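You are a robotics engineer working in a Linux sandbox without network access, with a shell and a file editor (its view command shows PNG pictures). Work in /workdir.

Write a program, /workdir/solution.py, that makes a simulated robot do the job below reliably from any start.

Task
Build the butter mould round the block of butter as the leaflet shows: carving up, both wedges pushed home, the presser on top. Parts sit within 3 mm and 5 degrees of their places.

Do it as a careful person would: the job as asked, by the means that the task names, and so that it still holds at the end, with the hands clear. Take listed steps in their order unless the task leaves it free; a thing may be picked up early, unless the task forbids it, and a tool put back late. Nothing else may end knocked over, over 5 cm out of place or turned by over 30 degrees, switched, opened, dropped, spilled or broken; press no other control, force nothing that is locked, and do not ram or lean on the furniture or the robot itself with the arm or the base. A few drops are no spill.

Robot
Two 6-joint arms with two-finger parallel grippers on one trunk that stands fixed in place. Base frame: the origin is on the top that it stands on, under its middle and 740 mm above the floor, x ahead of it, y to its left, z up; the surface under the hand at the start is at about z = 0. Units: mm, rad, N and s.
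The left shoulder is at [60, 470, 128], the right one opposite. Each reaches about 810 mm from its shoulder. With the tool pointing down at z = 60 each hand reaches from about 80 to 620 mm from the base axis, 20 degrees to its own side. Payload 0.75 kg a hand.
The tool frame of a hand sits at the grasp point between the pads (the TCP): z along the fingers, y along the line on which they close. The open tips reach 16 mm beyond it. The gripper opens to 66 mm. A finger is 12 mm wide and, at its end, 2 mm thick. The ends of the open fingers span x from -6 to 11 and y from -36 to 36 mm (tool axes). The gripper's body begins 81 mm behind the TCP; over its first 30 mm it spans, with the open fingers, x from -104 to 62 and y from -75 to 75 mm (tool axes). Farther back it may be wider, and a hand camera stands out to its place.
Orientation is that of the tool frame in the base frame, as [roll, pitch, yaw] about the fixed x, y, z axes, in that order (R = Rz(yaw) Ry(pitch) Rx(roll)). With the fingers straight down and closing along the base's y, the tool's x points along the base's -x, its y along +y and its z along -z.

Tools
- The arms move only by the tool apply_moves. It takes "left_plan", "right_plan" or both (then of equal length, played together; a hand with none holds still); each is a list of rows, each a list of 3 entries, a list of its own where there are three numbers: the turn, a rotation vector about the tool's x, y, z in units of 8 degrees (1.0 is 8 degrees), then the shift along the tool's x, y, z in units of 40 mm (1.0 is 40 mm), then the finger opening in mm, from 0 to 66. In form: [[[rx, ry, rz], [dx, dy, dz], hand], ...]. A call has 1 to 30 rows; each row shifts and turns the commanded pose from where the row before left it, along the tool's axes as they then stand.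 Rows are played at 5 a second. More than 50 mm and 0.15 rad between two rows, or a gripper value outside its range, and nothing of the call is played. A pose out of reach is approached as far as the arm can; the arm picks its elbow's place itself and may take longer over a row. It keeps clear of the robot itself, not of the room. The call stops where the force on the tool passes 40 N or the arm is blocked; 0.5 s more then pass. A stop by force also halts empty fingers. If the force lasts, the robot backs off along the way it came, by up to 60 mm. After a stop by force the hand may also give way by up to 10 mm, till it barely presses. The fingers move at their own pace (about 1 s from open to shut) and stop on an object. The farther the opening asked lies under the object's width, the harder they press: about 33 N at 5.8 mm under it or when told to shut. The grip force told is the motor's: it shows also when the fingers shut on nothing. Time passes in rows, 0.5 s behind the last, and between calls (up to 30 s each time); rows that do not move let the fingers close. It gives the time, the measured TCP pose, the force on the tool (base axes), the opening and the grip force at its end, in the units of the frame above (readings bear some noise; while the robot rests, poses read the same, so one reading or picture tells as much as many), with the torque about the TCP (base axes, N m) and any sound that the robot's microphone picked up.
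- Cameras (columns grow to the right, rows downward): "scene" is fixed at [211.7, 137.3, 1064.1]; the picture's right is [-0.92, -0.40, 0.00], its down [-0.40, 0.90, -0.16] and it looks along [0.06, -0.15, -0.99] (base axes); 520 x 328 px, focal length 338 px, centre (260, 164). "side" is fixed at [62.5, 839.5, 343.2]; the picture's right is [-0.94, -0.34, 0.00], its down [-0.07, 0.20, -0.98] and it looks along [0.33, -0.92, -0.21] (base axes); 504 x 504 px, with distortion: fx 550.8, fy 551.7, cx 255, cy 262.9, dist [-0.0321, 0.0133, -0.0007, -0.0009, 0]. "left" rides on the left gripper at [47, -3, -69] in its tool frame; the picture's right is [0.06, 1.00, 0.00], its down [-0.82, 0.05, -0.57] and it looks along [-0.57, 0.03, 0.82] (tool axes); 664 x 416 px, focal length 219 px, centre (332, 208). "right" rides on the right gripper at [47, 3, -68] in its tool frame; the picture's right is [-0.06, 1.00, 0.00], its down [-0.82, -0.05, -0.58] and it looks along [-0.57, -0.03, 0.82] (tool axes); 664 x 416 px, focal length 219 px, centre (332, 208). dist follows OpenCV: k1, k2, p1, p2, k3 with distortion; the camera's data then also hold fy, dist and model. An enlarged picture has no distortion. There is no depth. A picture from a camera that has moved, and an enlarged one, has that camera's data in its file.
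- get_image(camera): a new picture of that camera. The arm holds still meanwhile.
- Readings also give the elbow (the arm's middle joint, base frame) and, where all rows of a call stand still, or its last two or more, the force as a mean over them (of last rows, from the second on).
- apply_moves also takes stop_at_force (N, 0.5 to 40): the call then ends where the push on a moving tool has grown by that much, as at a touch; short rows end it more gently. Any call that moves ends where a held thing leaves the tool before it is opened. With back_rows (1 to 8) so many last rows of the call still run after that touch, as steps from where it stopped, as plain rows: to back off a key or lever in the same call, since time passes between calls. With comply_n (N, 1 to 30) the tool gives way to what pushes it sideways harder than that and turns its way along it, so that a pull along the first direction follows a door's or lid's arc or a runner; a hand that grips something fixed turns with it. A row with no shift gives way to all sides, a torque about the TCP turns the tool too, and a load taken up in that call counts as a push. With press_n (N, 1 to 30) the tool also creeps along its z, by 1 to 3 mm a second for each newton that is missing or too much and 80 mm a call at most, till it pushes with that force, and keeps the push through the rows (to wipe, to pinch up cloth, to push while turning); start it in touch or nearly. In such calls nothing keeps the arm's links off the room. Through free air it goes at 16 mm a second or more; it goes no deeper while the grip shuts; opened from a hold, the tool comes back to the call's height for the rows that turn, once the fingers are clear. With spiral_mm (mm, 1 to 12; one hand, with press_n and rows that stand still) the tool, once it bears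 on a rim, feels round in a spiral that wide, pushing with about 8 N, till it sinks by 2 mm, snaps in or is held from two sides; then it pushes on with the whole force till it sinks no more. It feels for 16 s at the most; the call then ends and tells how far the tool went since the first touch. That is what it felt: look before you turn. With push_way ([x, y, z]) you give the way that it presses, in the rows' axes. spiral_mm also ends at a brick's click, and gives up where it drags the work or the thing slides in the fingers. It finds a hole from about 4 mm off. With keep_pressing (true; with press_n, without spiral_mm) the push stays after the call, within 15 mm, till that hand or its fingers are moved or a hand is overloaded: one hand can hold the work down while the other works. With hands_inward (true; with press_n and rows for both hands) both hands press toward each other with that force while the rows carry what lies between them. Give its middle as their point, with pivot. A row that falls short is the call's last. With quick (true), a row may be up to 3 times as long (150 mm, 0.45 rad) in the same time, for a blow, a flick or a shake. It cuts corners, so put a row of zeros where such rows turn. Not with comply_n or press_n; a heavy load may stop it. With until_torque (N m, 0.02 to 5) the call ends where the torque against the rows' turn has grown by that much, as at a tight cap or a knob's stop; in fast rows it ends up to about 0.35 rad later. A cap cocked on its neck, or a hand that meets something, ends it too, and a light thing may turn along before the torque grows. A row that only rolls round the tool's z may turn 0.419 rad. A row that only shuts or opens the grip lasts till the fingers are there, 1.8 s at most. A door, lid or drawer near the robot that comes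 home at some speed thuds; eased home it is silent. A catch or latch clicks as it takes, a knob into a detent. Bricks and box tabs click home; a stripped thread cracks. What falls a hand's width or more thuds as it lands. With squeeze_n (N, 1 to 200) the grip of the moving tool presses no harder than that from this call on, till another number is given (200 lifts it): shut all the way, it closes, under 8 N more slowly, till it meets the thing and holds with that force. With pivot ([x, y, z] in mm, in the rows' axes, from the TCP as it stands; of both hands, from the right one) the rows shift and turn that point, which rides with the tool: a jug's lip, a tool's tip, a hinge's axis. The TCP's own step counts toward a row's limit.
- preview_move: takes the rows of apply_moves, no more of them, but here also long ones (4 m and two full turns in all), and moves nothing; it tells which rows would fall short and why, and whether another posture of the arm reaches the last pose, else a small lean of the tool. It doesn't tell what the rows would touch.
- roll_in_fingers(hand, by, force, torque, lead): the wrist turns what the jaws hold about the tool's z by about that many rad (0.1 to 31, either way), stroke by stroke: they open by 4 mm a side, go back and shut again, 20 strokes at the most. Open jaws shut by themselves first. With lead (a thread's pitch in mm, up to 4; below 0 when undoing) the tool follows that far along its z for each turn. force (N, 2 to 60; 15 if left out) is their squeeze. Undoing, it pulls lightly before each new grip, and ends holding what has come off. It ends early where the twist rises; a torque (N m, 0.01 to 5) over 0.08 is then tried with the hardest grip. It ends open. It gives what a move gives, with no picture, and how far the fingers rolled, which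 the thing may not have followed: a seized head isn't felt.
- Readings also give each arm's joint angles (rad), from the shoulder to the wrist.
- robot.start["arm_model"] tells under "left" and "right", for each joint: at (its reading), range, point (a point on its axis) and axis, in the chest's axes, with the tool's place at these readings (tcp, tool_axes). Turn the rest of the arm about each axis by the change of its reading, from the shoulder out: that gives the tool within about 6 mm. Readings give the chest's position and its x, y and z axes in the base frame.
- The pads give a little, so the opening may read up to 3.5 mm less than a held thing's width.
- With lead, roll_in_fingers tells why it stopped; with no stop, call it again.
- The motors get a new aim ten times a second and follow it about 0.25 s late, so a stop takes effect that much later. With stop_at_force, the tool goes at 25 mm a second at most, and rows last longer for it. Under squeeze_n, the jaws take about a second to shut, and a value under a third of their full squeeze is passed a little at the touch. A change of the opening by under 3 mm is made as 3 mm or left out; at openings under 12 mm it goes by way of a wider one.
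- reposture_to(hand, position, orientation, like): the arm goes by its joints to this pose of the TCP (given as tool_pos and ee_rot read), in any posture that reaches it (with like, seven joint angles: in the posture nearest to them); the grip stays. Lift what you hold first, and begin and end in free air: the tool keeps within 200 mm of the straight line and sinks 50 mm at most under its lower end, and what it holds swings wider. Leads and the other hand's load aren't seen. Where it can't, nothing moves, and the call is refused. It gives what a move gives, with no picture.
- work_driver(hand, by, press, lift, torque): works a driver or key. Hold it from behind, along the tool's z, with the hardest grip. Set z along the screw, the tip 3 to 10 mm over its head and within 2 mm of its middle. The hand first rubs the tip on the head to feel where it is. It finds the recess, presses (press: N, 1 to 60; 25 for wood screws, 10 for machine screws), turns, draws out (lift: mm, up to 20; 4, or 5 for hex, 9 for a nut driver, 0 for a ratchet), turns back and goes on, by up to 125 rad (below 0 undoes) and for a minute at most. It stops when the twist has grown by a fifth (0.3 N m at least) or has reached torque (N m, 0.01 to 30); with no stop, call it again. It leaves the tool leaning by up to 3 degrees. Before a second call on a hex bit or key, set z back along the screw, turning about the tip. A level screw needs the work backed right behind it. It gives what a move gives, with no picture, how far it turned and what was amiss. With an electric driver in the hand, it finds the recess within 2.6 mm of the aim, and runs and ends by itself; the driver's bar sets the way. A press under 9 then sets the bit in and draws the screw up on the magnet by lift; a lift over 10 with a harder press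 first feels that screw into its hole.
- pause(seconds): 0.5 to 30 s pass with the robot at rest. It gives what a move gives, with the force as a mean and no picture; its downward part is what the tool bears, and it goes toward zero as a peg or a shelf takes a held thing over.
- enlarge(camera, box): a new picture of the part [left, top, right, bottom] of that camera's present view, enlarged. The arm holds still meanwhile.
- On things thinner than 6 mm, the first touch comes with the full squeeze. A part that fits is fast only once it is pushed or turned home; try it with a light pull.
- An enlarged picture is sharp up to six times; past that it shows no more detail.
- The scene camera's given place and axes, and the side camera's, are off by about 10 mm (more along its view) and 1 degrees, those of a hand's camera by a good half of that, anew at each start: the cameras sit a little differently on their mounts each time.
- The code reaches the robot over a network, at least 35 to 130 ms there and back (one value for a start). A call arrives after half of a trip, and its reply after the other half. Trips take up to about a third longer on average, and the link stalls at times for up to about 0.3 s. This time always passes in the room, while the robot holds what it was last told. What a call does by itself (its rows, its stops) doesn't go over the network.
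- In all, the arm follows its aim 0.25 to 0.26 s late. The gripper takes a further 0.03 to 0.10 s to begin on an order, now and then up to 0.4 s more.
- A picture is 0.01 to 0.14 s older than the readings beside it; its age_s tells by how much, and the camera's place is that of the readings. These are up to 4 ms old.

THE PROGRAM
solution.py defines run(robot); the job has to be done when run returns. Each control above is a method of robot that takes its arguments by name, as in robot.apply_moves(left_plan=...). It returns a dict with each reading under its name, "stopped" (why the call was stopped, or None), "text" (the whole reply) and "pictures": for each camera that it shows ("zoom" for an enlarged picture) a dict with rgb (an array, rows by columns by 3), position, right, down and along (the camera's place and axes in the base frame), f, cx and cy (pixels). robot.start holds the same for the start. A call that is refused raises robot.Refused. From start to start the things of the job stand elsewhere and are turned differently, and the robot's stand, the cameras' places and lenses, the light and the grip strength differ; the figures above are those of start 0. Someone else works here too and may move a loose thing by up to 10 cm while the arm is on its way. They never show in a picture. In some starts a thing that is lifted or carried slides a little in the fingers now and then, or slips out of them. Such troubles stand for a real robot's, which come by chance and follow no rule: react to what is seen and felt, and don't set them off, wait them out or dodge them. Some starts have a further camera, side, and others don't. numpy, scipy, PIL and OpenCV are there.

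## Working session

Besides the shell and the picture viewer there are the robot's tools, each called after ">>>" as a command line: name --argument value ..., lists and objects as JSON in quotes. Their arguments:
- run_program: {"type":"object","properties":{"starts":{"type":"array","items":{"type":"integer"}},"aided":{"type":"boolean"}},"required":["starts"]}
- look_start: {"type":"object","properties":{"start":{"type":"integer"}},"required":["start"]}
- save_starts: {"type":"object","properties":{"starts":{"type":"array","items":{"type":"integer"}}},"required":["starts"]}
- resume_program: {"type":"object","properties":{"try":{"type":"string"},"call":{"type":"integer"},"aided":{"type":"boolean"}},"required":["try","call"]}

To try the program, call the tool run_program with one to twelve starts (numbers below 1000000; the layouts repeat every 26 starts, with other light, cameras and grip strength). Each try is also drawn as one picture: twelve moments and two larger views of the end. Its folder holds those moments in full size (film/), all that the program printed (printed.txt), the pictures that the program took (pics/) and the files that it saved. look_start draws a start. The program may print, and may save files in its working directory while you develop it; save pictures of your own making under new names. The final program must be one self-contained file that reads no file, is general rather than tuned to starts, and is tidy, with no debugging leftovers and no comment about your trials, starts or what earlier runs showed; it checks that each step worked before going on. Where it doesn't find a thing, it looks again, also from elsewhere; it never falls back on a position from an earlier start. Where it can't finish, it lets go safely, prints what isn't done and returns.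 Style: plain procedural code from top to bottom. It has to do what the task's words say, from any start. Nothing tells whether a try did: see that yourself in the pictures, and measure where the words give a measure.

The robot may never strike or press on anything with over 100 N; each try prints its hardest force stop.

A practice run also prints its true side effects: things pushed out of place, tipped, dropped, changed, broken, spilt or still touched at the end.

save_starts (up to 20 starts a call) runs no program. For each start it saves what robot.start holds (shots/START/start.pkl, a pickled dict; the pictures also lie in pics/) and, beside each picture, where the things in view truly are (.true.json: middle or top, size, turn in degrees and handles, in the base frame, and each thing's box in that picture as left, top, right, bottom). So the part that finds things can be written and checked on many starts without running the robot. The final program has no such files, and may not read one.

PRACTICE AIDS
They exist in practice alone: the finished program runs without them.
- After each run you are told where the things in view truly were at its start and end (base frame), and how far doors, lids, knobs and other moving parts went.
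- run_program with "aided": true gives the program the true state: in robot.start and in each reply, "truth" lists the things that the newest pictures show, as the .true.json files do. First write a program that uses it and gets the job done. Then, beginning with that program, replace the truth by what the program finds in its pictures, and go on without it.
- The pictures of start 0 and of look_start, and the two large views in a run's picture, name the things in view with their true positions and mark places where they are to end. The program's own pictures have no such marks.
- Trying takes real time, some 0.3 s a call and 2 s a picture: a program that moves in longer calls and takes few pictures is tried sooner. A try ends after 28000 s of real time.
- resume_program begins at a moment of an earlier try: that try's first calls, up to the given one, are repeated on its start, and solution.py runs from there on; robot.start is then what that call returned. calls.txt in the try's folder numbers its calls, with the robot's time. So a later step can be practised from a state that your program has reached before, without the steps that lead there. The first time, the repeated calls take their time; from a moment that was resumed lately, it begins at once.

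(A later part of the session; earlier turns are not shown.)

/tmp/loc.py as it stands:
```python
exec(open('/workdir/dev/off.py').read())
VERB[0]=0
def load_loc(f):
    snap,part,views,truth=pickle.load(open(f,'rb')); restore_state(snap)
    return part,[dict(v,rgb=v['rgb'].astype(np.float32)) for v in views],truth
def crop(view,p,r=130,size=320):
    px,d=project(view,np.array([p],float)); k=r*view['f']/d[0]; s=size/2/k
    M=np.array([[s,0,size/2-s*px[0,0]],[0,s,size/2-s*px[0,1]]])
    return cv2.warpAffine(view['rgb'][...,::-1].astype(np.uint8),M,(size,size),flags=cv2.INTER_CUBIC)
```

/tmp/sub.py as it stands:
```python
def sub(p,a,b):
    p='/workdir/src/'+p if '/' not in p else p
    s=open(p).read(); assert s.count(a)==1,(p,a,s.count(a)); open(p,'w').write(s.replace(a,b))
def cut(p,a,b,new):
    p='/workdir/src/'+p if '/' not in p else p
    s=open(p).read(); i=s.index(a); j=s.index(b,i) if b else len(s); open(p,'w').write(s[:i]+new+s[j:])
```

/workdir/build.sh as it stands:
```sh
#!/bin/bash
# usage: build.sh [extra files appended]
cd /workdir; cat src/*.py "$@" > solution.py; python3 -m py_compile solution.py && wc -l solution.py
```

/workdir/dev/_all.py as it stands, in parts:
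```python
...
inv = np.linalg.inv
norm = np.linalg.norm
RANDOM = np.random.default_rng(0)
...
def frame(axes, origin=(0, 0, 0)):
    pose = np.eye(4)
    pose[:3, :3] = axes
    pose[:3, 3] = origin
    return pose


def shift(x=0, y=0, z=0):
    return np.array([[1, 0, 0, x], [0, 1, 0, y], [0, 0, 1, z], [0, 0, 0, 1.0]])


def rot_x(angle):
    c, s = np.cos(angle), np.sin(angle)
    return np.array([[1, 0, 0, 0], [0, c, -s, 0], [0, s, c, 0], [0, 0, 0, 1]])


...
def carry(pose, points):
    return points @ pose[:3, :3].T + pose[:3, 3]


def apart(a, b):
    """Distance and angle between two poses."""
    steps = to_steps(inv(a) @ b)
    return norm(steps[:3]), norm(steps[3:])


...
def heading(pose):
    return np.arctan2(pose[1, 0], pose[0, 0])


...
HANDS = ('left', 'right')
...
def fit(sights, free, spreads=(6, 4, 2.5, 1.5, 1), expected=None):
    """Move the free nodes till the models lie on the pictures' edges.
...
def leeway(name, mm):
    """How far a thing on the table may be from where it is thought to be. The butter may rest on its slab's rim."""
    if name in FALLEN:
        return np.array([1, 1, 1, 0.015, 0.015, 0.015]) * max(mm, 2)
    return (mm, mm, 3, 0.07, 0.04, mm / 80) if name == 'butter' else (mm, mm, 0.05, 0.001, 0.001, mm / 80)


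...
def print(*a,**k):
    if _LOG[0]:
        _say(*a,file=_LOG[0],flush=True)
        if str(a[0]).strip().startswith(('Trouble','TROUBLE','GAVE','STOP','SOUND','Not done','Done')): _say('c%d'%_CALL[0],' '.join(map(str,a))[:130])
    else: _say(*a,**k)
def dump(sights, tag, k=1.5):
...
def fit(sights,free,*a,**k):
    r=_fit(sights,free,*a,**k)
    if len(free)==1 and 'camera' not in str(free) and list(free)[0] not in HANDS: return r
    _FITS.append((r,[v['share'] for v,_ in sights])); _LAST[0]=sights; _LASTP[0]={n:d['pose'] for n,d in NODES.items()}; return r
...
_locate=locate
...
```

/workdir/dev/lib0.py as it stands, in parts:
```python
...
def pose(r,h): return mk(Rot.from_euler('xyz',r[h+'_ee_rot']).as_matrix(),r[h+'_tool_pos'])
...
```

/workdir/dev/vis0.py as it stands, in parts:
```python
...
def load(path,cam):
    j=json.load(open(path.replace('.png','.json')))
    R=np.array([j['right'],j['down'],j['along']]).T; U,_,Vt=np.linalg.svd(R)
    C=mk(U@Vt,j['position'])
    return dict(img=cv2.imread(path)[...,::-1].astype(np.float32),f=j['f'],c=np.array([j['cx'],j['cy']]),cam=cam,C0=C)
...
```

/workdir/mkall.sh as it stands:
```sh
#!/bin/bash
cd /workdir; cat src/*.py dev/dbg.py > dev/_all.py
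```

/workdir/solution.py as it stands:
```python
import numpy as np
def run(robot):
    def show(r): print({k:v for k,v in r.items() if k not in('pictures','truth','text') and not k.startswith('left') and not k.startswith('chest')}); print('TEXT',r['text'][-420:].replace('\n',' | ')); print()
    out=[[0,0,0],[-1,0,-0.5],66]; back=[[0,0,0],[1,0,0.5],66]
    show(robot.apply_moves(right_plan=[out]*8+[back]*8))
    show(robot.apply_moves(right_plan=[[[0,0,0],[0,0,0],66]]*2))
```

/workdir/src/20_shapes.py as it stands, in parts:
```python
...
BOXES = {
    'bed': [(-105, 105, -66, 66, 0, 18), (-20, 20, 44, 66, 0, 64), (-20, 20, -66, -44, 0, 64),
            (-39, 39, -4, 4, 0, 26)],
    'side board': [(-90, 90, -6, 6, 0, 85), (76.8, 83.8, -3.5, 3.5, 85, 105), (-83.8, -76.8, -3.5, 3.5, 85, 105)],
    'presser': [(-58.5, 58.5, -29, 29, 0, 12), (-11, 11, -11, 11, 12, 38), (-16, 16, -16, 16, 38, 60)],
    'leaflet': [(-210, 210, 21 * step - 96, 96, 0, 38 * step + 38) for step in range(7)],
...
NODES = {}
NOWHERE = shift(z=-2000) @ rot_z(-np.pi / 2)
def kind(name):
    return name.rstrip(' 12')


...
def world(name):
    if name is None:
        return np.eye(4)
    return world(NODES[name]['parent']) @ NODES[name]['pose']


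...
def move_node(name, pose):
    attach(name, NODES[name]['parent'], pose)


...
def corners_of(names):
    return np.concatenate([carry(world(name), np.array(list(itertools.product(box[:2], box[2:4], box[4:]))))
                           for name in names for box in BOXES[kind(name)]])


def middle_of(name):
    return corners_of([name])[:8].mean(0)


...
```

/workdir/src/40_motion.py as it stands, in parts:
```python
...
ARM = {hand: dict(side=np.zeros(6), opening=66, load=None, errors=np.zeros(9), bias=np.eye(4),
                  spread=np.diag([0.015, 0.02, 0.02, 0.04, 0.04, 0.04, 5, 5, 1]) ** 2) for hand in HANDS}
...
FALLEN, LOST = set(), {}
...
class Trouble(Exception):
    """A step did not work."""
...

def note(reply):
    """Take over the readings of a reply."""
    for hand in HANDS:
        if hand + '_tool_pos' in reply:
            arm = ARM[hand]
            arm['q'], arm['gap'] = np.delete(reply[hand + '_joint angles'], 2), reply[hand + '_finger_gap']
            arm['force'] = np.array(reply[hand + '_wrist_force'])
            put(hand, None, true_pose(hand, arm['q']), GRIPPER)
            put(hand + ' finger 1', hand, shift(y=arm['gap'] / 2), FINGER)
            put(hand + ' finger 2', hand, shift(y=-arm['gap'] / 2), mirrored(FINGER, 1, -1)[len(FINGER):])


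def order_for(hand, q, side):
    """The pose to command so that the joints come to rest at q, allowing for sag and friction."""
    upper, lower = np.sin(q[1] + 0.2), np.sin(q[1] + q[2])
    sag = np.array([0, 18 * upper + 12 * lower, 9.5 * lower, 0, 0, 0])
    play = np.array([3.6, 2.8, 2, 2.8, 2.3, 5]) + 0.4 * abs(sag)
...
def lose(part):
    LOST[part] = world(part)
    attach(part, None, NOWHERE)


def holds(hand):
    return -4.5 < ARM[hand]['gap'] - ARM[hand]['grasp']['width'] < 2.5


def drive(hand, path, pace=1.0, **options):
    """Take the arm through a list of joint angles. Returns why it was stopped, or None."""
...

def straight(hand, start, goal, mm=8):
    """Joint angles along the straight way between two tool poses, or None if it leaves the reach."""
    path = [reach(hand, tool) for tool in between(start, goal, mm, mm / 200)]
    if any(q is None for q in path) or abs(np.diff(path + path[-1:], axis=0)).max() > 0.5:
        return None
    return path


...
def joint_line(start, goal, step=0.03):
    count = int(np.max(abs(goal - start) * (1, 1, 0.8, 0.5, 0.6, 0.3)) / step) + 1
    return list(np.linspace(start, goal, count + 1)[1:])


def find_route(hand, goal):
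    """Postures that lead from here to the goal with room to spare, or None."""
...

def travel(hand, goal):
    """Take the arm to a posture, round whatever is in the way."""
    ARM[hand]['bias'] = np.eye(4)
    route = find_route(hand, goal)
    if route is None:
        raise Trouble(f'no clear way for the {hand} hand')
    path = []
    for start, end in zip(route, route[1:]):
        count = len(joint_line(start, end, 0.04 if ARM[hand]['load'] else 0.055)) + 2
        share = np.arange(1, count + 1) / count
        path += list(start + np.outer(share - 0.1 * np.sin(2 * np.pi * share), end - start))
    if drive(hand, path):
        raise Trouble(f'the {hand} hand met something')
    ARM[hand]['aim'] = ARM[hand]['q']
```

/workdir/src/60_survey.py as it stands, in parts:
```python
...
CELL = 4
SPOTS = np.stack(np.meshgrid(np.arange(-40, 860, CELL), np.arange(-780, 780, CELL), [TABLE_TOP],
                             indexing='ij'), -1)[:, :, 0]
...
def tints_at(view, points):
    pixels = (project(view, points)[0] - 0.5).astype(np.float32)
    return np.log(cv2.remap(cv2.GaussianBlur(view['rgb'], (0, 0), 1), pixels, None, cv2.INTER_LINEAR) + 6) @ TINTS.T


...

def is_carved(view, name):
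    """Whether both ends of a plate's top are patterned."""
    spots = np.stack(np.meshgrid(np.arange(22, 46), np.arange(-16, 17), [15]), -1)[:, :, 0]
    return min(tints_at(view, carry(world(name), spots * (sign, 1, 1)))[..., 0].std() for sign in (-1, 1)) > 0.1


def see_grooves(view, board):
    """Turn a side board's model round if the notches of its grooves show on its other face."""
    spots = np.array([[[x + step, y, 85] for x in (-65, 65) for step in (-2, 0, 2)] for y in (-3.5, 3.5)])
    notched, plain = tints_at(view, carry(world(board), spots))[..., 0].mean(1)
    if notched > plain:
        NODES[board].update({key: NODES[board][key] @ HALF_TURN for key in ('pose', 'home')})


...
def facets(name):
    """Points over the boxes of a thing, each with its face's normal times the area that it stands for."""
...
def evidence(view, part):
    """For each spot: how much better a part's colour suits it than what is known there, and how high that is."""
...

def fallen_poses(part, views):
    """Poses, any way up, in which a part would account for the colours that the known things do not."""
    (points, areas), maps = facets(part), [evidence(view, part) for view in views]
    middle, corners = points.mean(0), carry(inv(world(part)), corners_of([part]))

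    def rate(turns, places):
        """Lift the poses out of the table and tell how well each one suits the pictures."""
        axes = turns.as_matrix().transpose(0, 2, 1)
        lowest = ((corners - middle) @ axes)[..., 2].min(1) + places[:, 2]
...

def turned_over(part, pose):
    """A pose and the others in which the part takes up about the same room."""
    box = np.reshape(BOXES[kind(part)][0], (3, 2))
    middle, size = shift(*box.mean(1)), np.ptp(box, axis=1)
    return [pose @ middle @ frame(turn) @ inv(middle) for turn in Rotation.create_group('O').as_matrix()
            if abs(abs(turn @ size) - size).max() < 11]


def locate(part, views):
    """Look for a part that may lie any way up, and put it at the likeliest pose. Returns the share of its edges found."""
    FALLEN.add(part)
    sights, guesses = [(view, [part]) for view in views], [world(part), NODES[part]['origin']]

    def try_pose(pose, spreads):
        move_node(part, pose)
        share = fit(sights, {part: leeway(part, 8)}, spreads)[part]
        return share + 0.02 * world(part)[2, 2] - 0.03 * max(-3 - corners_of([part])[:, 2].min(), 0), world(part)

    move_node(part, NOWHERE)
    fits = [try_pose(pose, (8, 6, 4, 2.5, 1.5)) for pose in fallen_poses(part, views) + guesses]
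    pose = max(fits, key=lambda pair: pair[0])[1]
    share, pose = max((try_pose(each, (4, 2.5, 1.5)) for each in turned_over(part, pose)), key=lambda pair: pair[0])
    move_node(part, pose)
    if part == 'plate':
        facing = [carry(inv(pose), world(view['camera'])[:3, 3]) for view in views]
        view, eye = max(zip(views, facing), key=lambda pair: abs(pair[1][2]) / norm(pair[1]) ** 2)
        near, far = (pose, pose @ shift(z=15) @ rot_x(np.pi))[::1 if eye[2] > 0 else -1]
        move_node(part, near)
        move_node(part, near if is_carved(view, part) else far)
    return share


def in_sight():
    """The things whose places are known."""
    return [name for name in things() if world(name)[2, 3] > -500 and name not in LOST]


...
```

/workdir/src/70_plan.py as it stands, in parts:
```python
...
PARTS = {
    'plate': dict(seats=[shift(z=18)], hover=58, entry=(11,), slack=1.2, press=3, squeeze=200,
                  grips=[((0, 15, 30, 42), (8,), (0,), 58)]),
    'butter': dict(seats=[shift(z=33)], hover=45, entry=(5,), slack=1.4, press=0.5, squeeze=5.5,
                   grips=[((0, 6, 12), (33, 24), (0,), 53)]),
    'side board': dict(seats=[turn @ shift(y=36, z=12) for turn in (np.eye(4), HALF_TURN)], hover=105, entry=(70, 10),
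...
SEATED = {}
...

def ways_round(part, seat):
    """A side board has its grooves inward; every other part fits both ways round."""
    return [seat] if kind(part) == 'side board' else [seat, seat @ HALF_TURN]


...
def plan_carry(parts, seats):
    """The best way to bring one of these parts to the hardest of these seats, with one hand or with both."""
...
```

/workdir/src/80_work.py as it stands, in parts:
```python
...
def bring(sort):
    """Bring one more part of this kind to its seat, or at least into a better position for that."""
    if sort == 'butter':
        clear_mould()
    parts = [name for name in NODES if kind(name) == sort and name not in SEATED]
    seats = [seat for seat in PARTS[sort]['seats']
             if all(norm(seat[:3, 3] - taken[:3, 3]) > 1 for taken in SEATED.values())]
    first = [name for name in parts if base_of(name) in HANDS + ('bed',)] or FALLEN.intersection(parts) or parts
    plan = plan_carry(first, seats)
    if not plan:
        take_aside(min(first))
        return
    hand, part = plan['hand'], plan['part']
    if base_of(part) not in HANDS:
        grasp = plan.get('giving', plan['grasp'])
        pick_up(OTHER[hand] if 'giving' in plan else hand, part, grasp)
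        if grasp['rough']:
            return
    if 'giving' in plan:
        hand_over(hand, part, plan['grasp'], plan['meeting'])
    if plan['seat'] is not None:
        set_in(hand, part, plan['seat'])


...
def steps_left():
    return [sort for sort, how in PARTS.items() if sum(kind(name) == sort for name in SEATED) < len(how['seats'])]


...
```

View /workdir/m.png

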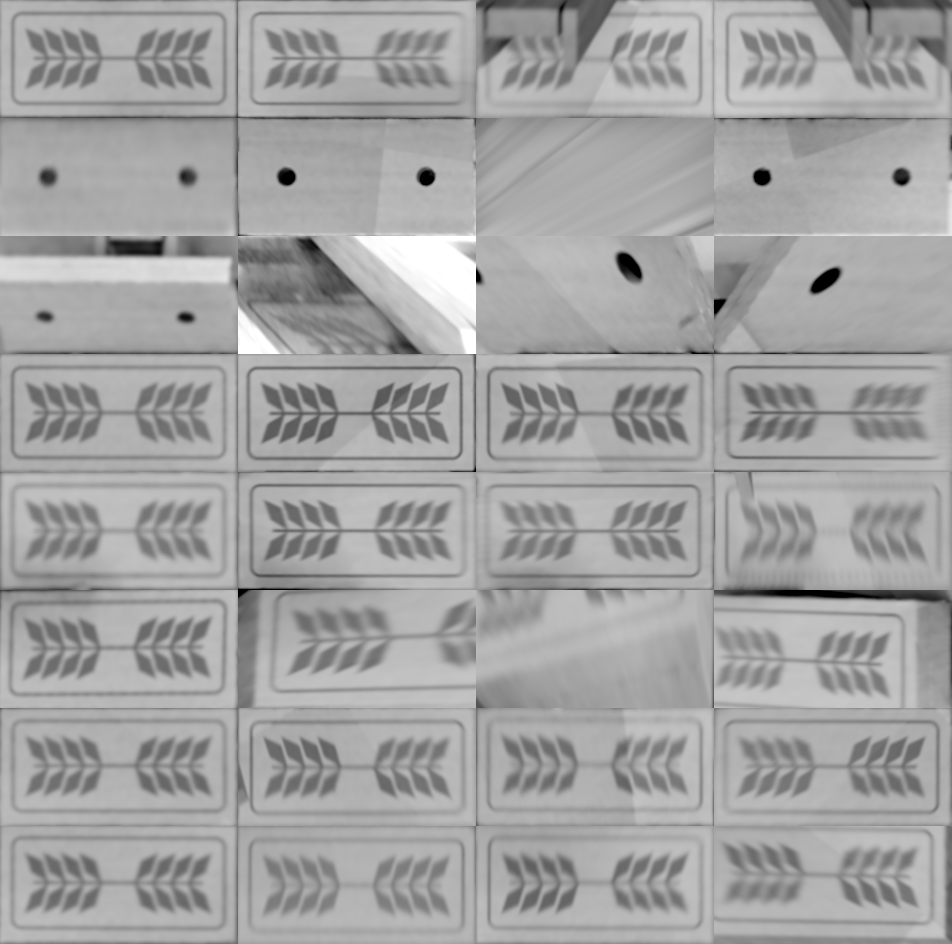

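```bash
cd /workdir; cat > /tmp/e3.py <<'EOF'
exec(open('/tmp/sub.py').read())
cut('40_motion.py',"        note(reply)\n        if reply['stopped']:","def straight",'''        note(reply)
        stopped = reply['stopped'] or next((key for key in reply if 'out of reach' in key), None)
        empty = [each for each in HANDS if ARM[each]['load']
                 and (not holds(each) or each == hand and 'left the tool' in str(stopped))]
        if stopped or empty:
            arm.update(aim=arm['q'], side=np.zeros(6))
        for each in empty:
            part, ARM[each]['load'] = ARM[each]['load'], None
            lose(part)
            raise Trouble(f'the {kind(part)} slipped out of the {each} hand')
        if stopped:
            return stopped
    return None


''')
cut('40_motion.py',"def travel(hand, goal):",None,'''def travel(hand, goal):
    """Take the arm to a posture, round whatever is in the way. Where a row falls short, the way is planned anew."""
    ARM[hand]['bias'] = np.eye(4)
    for _ in range(3):
        route = find_route(hand, goal)
        if route is None:
            raise Trouble(f'no clear way for the {hand} hand')
        path = []
        for start, end in zip(route, route[1:]):
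            count = len(joint_line(start, end, 0.04 if ARM[hand]['load'] else 0.055)) + 2
            share = np.arange(1, count + 1) / count
            path += list(start + np.outer(share - 0.1 * np.sin(2 * np.pi * share), end - start))
        stopped = drive(hand, path)
        ARM[hand]['aim'] = ARM[hand]['q']
        if not stopped:
            return
        if 'out of reach' not in stopped:
            break
    raise Trouble(f'the {hand} hand met something')
''')
cut('60_survey.py',"def is_carved","def see_grooves",'''def is_carved(view, name):
    """Whether both ends of a plate's top are patterned, beyond what a peg's hole would make."""
    spots = np.stack(np.meshgrid(np.arange(22, 46), np.arange(-16, 17), [15]), -1)[:, :, 0]
    ends = [tints_at(view, carry(world(name), spots * (sign, 1, 1)))[..., 0] for sign in (-1, 1)]
    return all(np.percentile(abs(end - np.median(end)), 70) > 0.1 for end in ends)


''')
cut('60_survey.py',"def fallen_poses","def turned_over",'''def colour_match(part, maps, turns, places):
    """How well a part, with its middle at each of these places, accounts for colours that the known things do not."""
    points, areas = facets(part)
    axes = turns.as_matrix().reshape(-1, 3, 3).transpose(0, 2, 1)
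    spots, faces, total = (points - own_middle(part)) @ axes + places[:, None], areas @ axes, 0
    for eye, known in maps:
        shadow = eye + (spots - eye) * eye[2] / np.maximum(eye[2] - spots[..., 2:], 50)
        cells = ((shadow - SPOTS[0, 0])[..., 1::-1] / CELL).astype(np.float32)
        gain, height = cv2.split(cv2.remap(known, cells, None, cv2.INTER_LINEAR))
        way = (eye - places) / norm(eye - places, axis=1, keepdims=True)
        total += np.sum(gain * (spots[..., 2] > height - 4) * np.maximum(faces @ way[..., None], 0)[..., 0], 1)
    return total / norm(areas, axis=1).sum() / len(maps)


def fallen_poses(part, maps):
    """The few poses, any way up, in which a part's colour matches best: random ones, bettered in small steps."""
    corners = carry(inv(world(part)), corners_of([part])) - own_middle(part)

    def rate(turns, places):
        lowest = (corners @ turns.as_matrix().transpose(0, 2, 1))[..., 2].min(1) + places[:, 2]
        places[:, 2] -= np.minimum(lowest, 0)
        return colour_match(part, maps, turns, places) - 0.0006 * places[:, 2]

    heat = sum(np.maximum(cv2.blur(known[..., 0], (5, 5)), 0) for _, known in maps).ravel() ** 3 + 1e-9
    heat = heat * np.exp(-(norm(SPOTS - LOST[part][:3, 3], axis=2).ravel() / 300) ** 2)
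    count = 6000
    places = SPOTS.reshape(-1, 3)[RANDOM.choice(len(heat), count, p=heat / heat.sum())]
    places = places + RANDOM.normal(0, 15, (count, 3))
    turns = Rotation.from_euler('xyz', np.c_[RANDOM.integers(4, size=(count, 2)) * np.pi / 2,
                                             RANDOM.uniform(0, 2 * np.pi, count)])
    best = np.argsort(-rate(turns, places))[:150]
    for size in np.geomspace(1, 0.08, 24):
        turns, places = turns[np.repeat(best, 16)], places[np.repeat(best, 16)]
        steps = RANDOM.normal(0, size, (len(places), 6)) * (RANDOM.random((len(places), 6)) < 0.5)
        steps[::16] = 0
        turns, places = Rotation.from_rotvec(0.45 * steps[:, 3:]) * turns, places + 18 * steps[:, :3]
        rating = rate(turns, places)
        best = rating.reshape(-1, 16).argmax(1) + np.arange(0, len(places), 16)
    poses, outlines = [], []
    for k in best[np.argsort(-rating[best])]:
        outline = turns[k].apply(corners[:8]) + places[k]
        if all(norm(outline[:, None] - other, axis=2).min(1).max() > 12 for other in outlines):
            poses.append(frame(turns[k].as_matrix(), places[k]) @ shift(*-own_middle(part)))
            outlines.append(outline)
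    return poses[:6]


''')
sub('60_survey.py',"""    box = np.reshape(BOXES[kind(part)][0], (3, 2))
    middle, size = shift(*box.mean(1)), np.ptp(box, axis=1)
""","""    middle, size = shift(*own_middle(part)), np.ptp(np.reshape(BOXES[kind(part)][0], (3, 2)), axis=1)
""")
sub('20_shapes.py','''def middle_of(name):
    return corners_of([name])[:8].mean(0)
''','''def own_middle(name):
    return np.reshape(BOXES[kind(name)][0], (3, 2)).mean(1)


def middle_of(name):
    return carry(world(name), own_middle(name))
''')
cut('60_survey.py',"def locate","    pose = max(fits,",'''def locate(part, views):
    """Look for a part that may lie any way up, and put it at the likeliest pose. Returns how well that fits."""
    FALLEN.add(part)
    guesses = [world(part), NODES[part]['origin']] + [world('bed') @ seat for seat in free_seats(kind(part))]
    move_node(part, NOWHERE)
    sights, maps = [(view, [part]) for view in views], [evidence(view, part) for view in views]

    def try_pose(pose, spreads):
        move_node(part, pose)
        share = fit(sights, {part: leeway(part, 8)}, spreads)[part]
        match = colour_match(part, maps, Rotation.from_matrix(world(part)[:3, :3]), middle_of(part)[None])[0]
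        sunk = max(-3 - corners_of([part])[:, 2].min(), 0)
        DEBUG.append((share, match, world(part)))
        return share + 0.02 * world(part)[2, 2] - 0.03 * sunk, world(part)

    fits = [try_pose(pose, (8, 6, 4, 2.5, 1.5)) for pose in fallen_poses(part, maps) + guesses]
''')
sub('70_plan.py','''def ways_round(part, seat):''','''def free_seats(sort):
    return [seat for seat in PARTS[sort]['seats'] if all(apart(seat, taken)[0] > 1 for taken in SEATED.values())]


def ways_round(part, seat):''')
sub('80_work.py','''    seats = [seat for seat in PARTS[sort]['seats']
             if all(norm(seat[:3, 3] - taken[:3, 3]) > 1 for taken in SEATED.values())]
''','')
sub('80_work.py','plan_carry(first, seats)','plan_carry(first, free_seats(sort))')
sub('80_work.py',"""[sort for sort, how in PARTS.items() if sum(kind(name) == sort for name in SEATED) < len(how['seats'])]""","[sort for sort in PARTS if free_seats(sort)]")
EOF
python3 /tmp/e3.py; ./mkall.sh; cat > /tmp/t2.py <<'EOF'
exec(open('/tmp/loc.py').read())
from multiprocessing import Pool
DEBUG=[]
def wrong(part,T,truth):
    c=carry(T,np.array([0,0,max(b[5] for b in BOXES[kind(part)])/2]))
    tr=min(truth,key=lambda t:norm(c-t['centre'])); d=c-tr['centre']; tilt=np.degrees(np.arccos(T[2,2]))
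    dy=(np.degrees(heading(T))-tr['yaw']-90*(kind(part) in('end board','tie bar'))+90)%180-90
    tt=tr['tilt']
    if kind(part) in('butter','tie bar'): tt=min(tt,180-tt); tilt=min(tilt,180-tilt)
    return norm(d[:2])>12 or abs(d[2])>4 or abs(tilt-tt)>7 or (abs(dy)>6 and (tt<45 or kind(part) not in('end board','tie bar'))), 'd%s tilt %.0f/%.0f dyaw %.0f'%(d,tilt,tr['tilt'],dy)
def one(f):
    part,views,truth=load_loc(f); DEBUG.clear()
    if not truth: return None
    t=time.time(); r=_locate(part,views); T=world(part); bad,txt=wrong(part,T,truth)
    return '%s %-28s %-12s n%d %.2f %s %.0fs'%('BAD' if bad else 'ok ',f[14:-4],part,len(views),r,txt,time.time()-t),[(s,m,wrong(part,T,truth)[0],T) for s,m,T in DEBUG],part,len(views)
cv2.setNumThreads(1)
fs=sorted(f for a in sys.argv[1:] for f in glob.glob('/workdir/runs/%s/locate*.pkl'%a))
res=[r for r in Pool(2).map(one,fs,1) if r]
pickle.dump(res,open('/tmp/t2.pkl','wb'))
print('\n'.join(r[0] for r in res if r[0].startswith('BAD'))); print(len(res),'cases')
EOF
cd /tmp; time OMP_NUM_THREADS=1 python3 t2.py '031*'
```

```text
BAD 031_start106/locate071       plate        n3 0.64 d[ 29.7   2.5 -30.2] tilt 169/120 dyaw -0 2s
BAD 031_start107/locate091       plate        n3 0.96 d[3.4 1.8 0.2] tilt 163/16 dyaw 0 2s
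BAD 031_start108/locate070       plate        n3 0.95 d[ 1.3 -4.3  0.1] tilt 169/11 dyaw -0 2s
BAD 031_start108/locate426       side board 2 n3 0.81 d[ 19.7 -10.4   0.7] tilt 87/90 dyaw 1 2s
BAD 031_start109/locate071       plate        n3 0.72 d[  0.7  -1.  -15.1] tilt 23/13 dyaw -1 2s
BAD 031_start111/locate288       side board 1 n3 0.67 d[ -66.3 -349.6   -1.9] tilt 1/34 dyaw 69 2s
57 cases
real	1m16.971s
user	2m27.082s
sys	0m5.070s
```

```bash
cd /tmp; cat > t4.py <<'EOF'
import pickle,numpy as np
res=pickle.load(open('/tmp/t2.pkl','rb'))
for txt,c,part,n in res:
    good=[x for x in c if not x[2]]; bad=[x for x in c if x[2]]
    g=max(good,key=lambda x:x[0]) if good else (0,0); 
    T=g[3] if good else None
    far=[x for x in bad if T is None or np.linalg.norm(x[3][:3,3]-T[:3,3])>16]
    b=sorted(far,key=lambda x:-x[0]-x[1])[:2]
    if 'side' in part or n==4: print(txt[:3],txt[13:47],'n%d'%n,'good %.2f/%.2f'%g[:2],'bad',*['%.2f/%.2f'%x[:2] for x in b])
EOF
python3 t4.py
```

```text
ok  104/locate101       plate        n n4 good 0.96/0.35 bad 0.63/0.34 0.01/-0.34
ok  104/locate197       butter       n n4 good 0.96/0.35 bad 0.59/0.33 0.59/0.33
ok  104/locate269       side board 1 n n3 good 0.94/0.25 bad 0.82/0.25 0.78/0.25
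ok  104/locate396       side board 2 n n3 good 0.91/0.61 bad 0.79/0.59 0.78/0.59
ok  105/locate094       plate        n n4 good 0.91/0.30 bad 0.54/0.31 0.47/0.31
ok  106/locate097       plate        n n4 good 0.89/0.25 bad 0.38/0.20 0.41/0.17
ok  107/locate116       plate        n n4 good 0.96/0.51 bad 0.25/0.26 0.23/0.27
ok  107/locate222       butter       n n4 good 0.82/0.49 bad 0.67/0.46 0.53/0.46
ok  107/locate289       butter       n n4 good 0.99/0.36 bad 0.68/0.35 0.68/0.35
ok  107/locate372       side board 1 n n3 good 0.87/0.21 bad 0.77/0.21 0.66/0.21
ok  107/locate512       side board 2 n n3 good 0.94/0.48 bad 0.75/0.47 0.58/0.47
ok  108/locate094       plate        n n4 good 0.96/0.34 bad 0.31/0.13 0.05/-0.31
ok  108/locate203       butter       n n4 good 0.98/0.50 bad 0.65/0.48 0.64/0.48
ok  108/locate278       side board 1 n n3 good 0.80/0.52 bad 0.65/0.51 0.64/0.51
ok  108/locate304       side board 1 n n3 good 0.75/0.49 bad 0.49/0.47 0.38/0.47
BAD 108/locate426       side board 2 n n3 good 0.76/0.52 bad 0.81/0.51 0.61/0.51
ok  108/locate497       side board 2 n n3 good 0.78/0.52 bad 0.83/0.51 0.71/0.51
ok  109/locate096       plate        n n4 good 0.98/0.32 bad 0.32/0.14 0.12/-0.50
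ok  109/locate195       butter       n n4 good 0.99/0.30 bad 0.67/0.26 0.67/0.26
ok  109/locate270       side board 2 n n3 good 0.89/0.36 bad 0.72/0.35 0.62/0.35
ok  109/locate294       side board 2 n n4 good 0.70/0.36 bad 0.56/0.36 0.45/0.36
ok  109/locate432       side board 1 n n3 good 0.89/0.30 bad 0.80/0.30 0.77/0.30
ok  110/locate098       plate        n n4 good 0.91/0.45 bad 0.31/0.31 0.26/0.31
ok  110/locate206       butter       n n4 good 0.87/0.47 bad 0.67/0.43 0.66/0.43
ok  110/locate294       side board 2 n n3 good 0.94/0.20 bad 0.81/0.20 0.77/0.20
ok  110/locate316       side board 2 n n4 good 0.79/0.20 bad 0.65/0.20 0.62/0.20
ok  110/locate420       side board 1 n n3 good 0.90/0.01 bad 0.64/0.00 0.60/0.00
ok  110/locate444       side board 1 n n4 good 0.87/0.00 bad 0.68/0.00 0.44/-0.00
ok  110/locate459       side board 1 n n3 good 0.91/-0.01 bad 0.77/-0.00 0.73/-0.00
ok  110/locate481       side board 1 n n4 good 0.86/0.06 bad 0.56/0.05 0.43/0.05
ok  110/locate496       side board 1 n n3 good 0.90/-0.01 bad 0.81/0.01 0.67/-0.01
ok  110/locate524       side board 1 n n4 good 0.90/-0.01 bad 0.67/-0.01 0.58/-0.01
ok  110/locate562       side board 1 n n3 good 0.91/-0.01 bad 0.66/0.00 0.61/-0.00
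ok  110/locate584       side board 1 n n4 good 0.80/-0.01 bad 0.61/-0.00 0.45/0.00
ok  110/locate599       side board 1 n n3 good 0.90/-0.01 bad 0.76/-0.00 0.71/-0.00
ok  110/locate622       side board 1 n n4 good 0.85/-0.00 bad 0.66/-0.00 0.56/-0.00
ok  110/locate637       side board 1 n n3 good 0.88/-0.01 bad 0.84/0.02 0.69/0.02
ok  111/locate095       plate        n n4 good 0.80/0.49 bad 0.34/-0.12
ok  111/locate208       butter       n n4 good 0.83/0.37 bad 0.48/0.33 0.48/0.33
BAD 111/locate288       side board 1 n n3 good 0.00/0.00 bad 0.64/0.31 0.60/0.31
ok  111/locate431       side board 1 n n3 good 0.96/0.52 bad 0.86/0.51 0.80/0.51
ok  111/locate640       side board 2 n n3 good 0.94/0.13 bad 0.75/0.14 0.63/0.14
```

```bash
cd /workdir; cat > /tmp/e4.py <<'EOF'
exec(open('/tmp/sub.py').read())
cut('60_survey.py',"def locate","def in_sight",'''def locate(part, views):
    """Look for a part that may lie any way up, and put it at the likeliest pose. Returns how well that fits."""
    FALLEN.add(part)
    guesses = [world(part), NODES[part]['origin']] + [world('bed') @ seat for seat in free_seats(kind(part))]
    move_node(part, NOWHERE)
    sights, maps = [(view, [part]) for view in views], [evidence(view, part) for view in views]

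    def try_pose(pose, spreads):
        move_node(part, pose)
        share = fit(sights, {part: leeway(part, 8)}, spreads)[part]
        share += 0.02 * world(part)[2, 2] - 0.03 * max(-3 - corners_of([part])[:, 2].min(), 0)
        DEBUG.append((share, sum(view['marks']['good'].sum() for view in views), world(part)))
        return dict(share=share, found=sum(view['marks']['good'].sum() for view in views), pose=world(part))

    best = max((try_pose(pose, (8, 6, 4, 2.5, 1.5)) for pose in fallen_poses(part, maps) + guesses),
               key=lambda each: each['share'])
    DEBUG.clear()
    best = max((try_pose(pose, (4, 2.5, 1.5)) for pose in turned_over(part, best['pose'])),
               key=lambda each: each['share'] * each['found'])
    move_node(part, best['pose'])
    if part == 'plate':
        see_carving(views)
    return best['share']


''')
sub('60_survey.py','def see_grooves','''def see_carving(views):
    """Turn the plate's model over if the pictures show the carving on its other face."""
    top, votes = world('plate'), 0
    under = top @ shift(z=15) @ rot_x(np.pi)
    for view in views:
        eye = carry(inv(top), world(view['camera'])[:3, 3])
        move_node('plate', top if eye[2] > 0 else under)
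        votes += eye[2] / norm(eye) * view['share'] * (1 if is_carved(view, 'plate') else -1)
    move_node('plate', top if votes > 0 else under)


def see_grooves''')
sub('/tmp/t2.py',"    tt=tr['tilt']\n","    tt=tr['tilt']\n    if kind(part)=='side board': dy=(np.degrees(heading(T))-tr['yaw']+180)%360-180\n")
EOF
python3 /tmp/e4.py; ./mkall.sh; cd /tmp; OMP_NUM_THREADS=1 python3 t2.py '031*' '030*'; cat > t4.py <<'EOF'
import pickle,numpy as np
res=pickle.load(open('/tmp/t2.pkl','rb'))
for txt,c,part,n in res:
    good=[x for x in c if not x[2]]; bad=[x for x in c if x[2]]
    if not good or not bad or part=='plate': continue
    g=max(good,key=lambda x:x[0]*x[1]); b=max(bad,key=lambda x:x[0]*x[1]); b2=max(bad,key=lambda x:x[0])
    if b[0]*b[1]>0.85*g[0]*g[1] or b2[0]>g[0]-0.03: print(txt[:3],txt[5:47],'n%d'%n,'good %.2f/%d'%g[:2],'bad %.2f/%d'%b[:2],'%.2f/%d'%b2[:2])
EOF
python3 t4.py
```

```text
BAD 030_start105/locate185       butter       n3 0.86 d[-7.3  0.5  1.3] tilt 13/90 dyaw 1 3s
BAD 030_start106/locate215       side board 2 n3 0.63 d[-1.9 -2.8 -5.6] tilt 49/40 dyaw -1 2s
BAD 030_start106/locate230       side board 2 n3 0.76 d[ -38.7 -249.1   -3.6] tilt 4/40 dyaw 6 3s
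BAD 030_start106/locate245       side board 2 n3 0.39 d[ -41.4 -240.9   -7.8] tilt 1/40 dyaw -174 3s
BAD 030_start106/locate260       side board 2 n3 0.55 d[  8.4   1.9 -28.2] tilt 112/40 dyaw 179 2s
BAD 030_start106/locate277       side board 2 n3 0.71 d[ -38.1 -252.8   -2.8] tilt 4/40 dyaw 6 2s
BAD 030_start106/locate292       side board 2 n3 0.63 d[-112.1 -247.2  -16. ] tilt 178/40 dyaw 6 3s
BAD 030_start106/locate325       side board 2 n3 0.64 d[  8.5   2.8 -25.2] tilt 116/40 dyaw 180 2s
BAD 030_start106/locate373       side board 2 n3 0.44 d[ -95.4 -249.1   -3.1] tilt 2/36 dyaw -175 2s
BAD 030_start106/locate388       side board 2 n3 0.73 d[ -18.  -253.6   -1.9] tilt 5/36 dyaw 5 2s
BAD 030_start106/locate403       side board 2 n3 0.45 d[ -20.7 -244.9   -6.1] tilt 2/36 dyaw 4 3s
BAD 030_start106/locate418       side board 2 n3 0.58 d[ 17.9  -2.2 -39.6] tilt 93/9 dyaw -0 2s
BAD 030_start106/locate435       side board 2 n3 0.66 d[ -19.7 -253.3   -2.2] tilt 4/36 dyaw 5 2s
BAD 030_start106/locate476       side board 2 n3 0.45 d[ 17.5 -14.8 -36. ] tilt 84/9 dyaw -180 2s
BAD 030_start106/locate491       side board 2 n3 0.78 d[ -18.2 -250.7   -2.4] tilt 4/36 dyaw 4 2s
BAD 030_start106/locate506       side board 2 n3 0.47 d[ -21.  -245.2   -7.4] tilt 1/36 dyaw -176 2s
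BAD 030_start106/locate555       side board 2 n3 0.66 d[-2.7 -0.6 -4.3] tilt 48/36 dyaw -179 2s
BAD 030_start107/locate144       plate        n3 0.90 d[ 2.5  1.5 -1.4] tilt 26/10 dyaw 0 2s
BAD 030_start108/locate074       plate        n3 0.69 d[  5.9  -9.7 -28.9] tilt 31/122 dyaw 0 2s
BAD 030_start109/locate161       butter       n3 0.82 d[-6.6  0.7  1.2] tilt 7/85 dyaw 1 3s
BAD 030_start110/locate149       plate        n3 0.84 d[ 0.2 -0.5 -4.2] tilt 3/17 dyaw -0 2s
BAD 031_start106/locate071       plate        n3 0.64 d[ 29.7   2.5 -30.2] tilt 169/120 dyaw -0 2s
BAD 031_start107/locate091       plate        n3 0.96 d[3.4 1.8 0.2] tilt 163/16 dyaw 0 2s
BAD 031_start108/locate070       plate        n3 0.94 d[ 1.3 -4.3  0.2] tilt 169/11 dyaw -0 2s
BAD 031_start109/locate071       plate        n3 0.74 d[  1.1  -0.9 -14.8] tilt 22/13 dyaw -1 2s
BAD 031_start111/locate288       side board 1 n3 0.65 d[ -66.2 -349.6   -2. ] tilt 0/34 dyaw 69 2s
96 cases
BAD 30_start105/locate185       butter       n n3 good 0.93/143 bad 0.86/171 0.86/171
ok  30_start106/locate725       side board 1 n n3 good 0.84/156 bad 0.82/144 0.82/144
BAD 30_start109/locate161       butter       n n3 good 0.85/92 bad 0.82/134 0.82/134
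ok  31_start104/locate396       side board 2 n n3 good 0.91/249 bad 0.77/211 0.88/181
ok  31_start107/locate512       side board 2 n n3 good 0.94/147 bad 0.80/149 0.80/149
ok  31_start108/locate426       side board 2 n n3 good 0.84/111 bad 0.75/111 0.80/63
ok  31_start108/locate497       side board 2 n n3 good 0.78/105 bad 0.74/109 0.74/109
ok  31_start109/locate270       side board 2 n n3 good 0.87/130 bad 0.77/136 0.77/136
ok  31_start110/locate637       side board 1 n n3 good 0.86/97 bad 0.85/70 0.85/70
ok  31_start111/locate431       side board 1 n n3 good 0.96/193 bad 0.96/156 0.96/156
```

```bash
cd /tmp; cat > t3.py <<'EOF'
exec(open('/tmp/loc.py').read())
DEBUG=[]
ims=[]
for f in ('031_start107/locate091','031_start108/locate070'):
    part,views,truth=load_loc('/workdir/runs/%s.pkl'%f)
    _locate(part,views); top=world(part)
    for v in views:
        T=top; eye=carry(inv(T),world(v['camera'])[:3,3])
        if eye[2]<7: T=T@shift(z=15)@rot_x(np.pi)
        g=np.stack(np.meshgrid(np.arange(-59,60,.5),np.arange(-29,30,.5),[15]),-1)[:,:,0]
        t=tints_at(v,carry(T,g))[...,0]
        m=(abs(g[...,0])>22)&(abs(g[...,0])<46)&(abs(g[...,1])<17)
        mad=[np.percentile(abs(t[m&(s*g[...,0]>0)]-np.median(t[m&(s*g[...,0]>0)])),70) for s in(-1,1)]
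        print(v['camera'],eye/norm(eye),v['share'],np.round(mad,3).tolist())
        ims.append(np.clip((t-np.median(t))*120+170,0,255).astype(np.uint8))
cv2.imwrite('/workdir/m.png',np.vstack([np.hstack(ims[i:i+3]) for i in range(0,len(ims),3)]))
EOF
python3 t3.py
```

```text
scene camera [ 0.2  0.3 -0.9] 0.9232365145228215 [0.247, 0.265]
left camera [ 0.4 -0.4 -0.8] 0.8098591549295775 [0.031, 0.792]
right camera [-0.3  0.6 -0.8] 0.7916666666666666 [0.519, 0.038]
scene camera [-0. -0. -1.] 0.8913043478260869 [0.215, 0.239]
left camera [ 0.2 -0.5 -0.9] 0.6842105263157895 [0.03, 0.241]
right camera [-0.4  0.7 -0.6] 0.8474576271186441 [0.196, 0.032]
```

View /workdir/m.png

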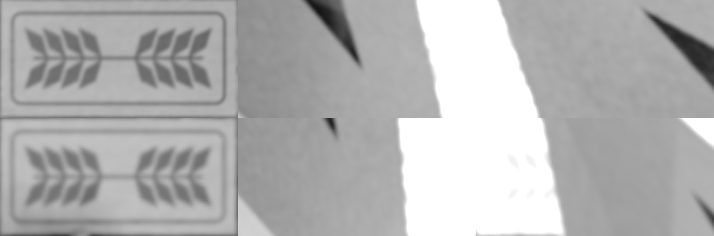

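```bash
cd /workdir; cat > /tmp/e5.py <<'EOF'
exec(open('/tmp/sub.py').read())
sub('60_survey.py',"votes += eye[2] / norm(eye) * view['share'] * (1","votes += eye[2] / norm(eye) * view['marks']['good'].sum() ** 2 * (1")
sub('60_survey.py',"        DEBUG.append((share, sum(view['marks']['good'].sum() for view in views), world(part)))\n","")
sub('60_survey.py',"    DEBUG.clear()\n","")
sub('60_survey.py',"key=lambda each: each['share'] * each['found'])","key=lambda each: each['share'] + 0.08 * np.log(each['found'] + 1))")
EOF
python3 /tmp/e5.py; ./mkall.sh; cd /tmp; OMP_NUM_THREADS=1 python3 t2.py '031*'; cd /workdir; cat > dev/later.py <<'EOF'
DROPS=['end board','wedge','tie bar','presser']
EOF
./build.sh dev/dbg.py dev/drop.py dev/later.py
```

```text
BAD 031_start106/locate071       plate        n3 0.64 d[ 29.7   2.5 -30.2] tilt 11/120 dyaw -0 2s
BAD 031_start108/locate426       side board 2 n3 0.82 d[ 0.6 -5.  -1.5] tilt 98/90 dyaw 1 2s
BAD 031_start109/locate071       plate        n3 0.72 d[-4.5  0.2 -6.6] tilt 10/13 dyaw 0 2s
BAD 031_start111/locate288       side board 1 n3 0.67 d[ -66.3 -349.6   -1.9] tilt 1/34 dyaw -111 2s
57 cases
2194 solution.py
```

```bash
cd /workdir; ./build.sh dev/dbg.py; cp -r src /tmp/src_033
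```

```text
2172 solution.py
```

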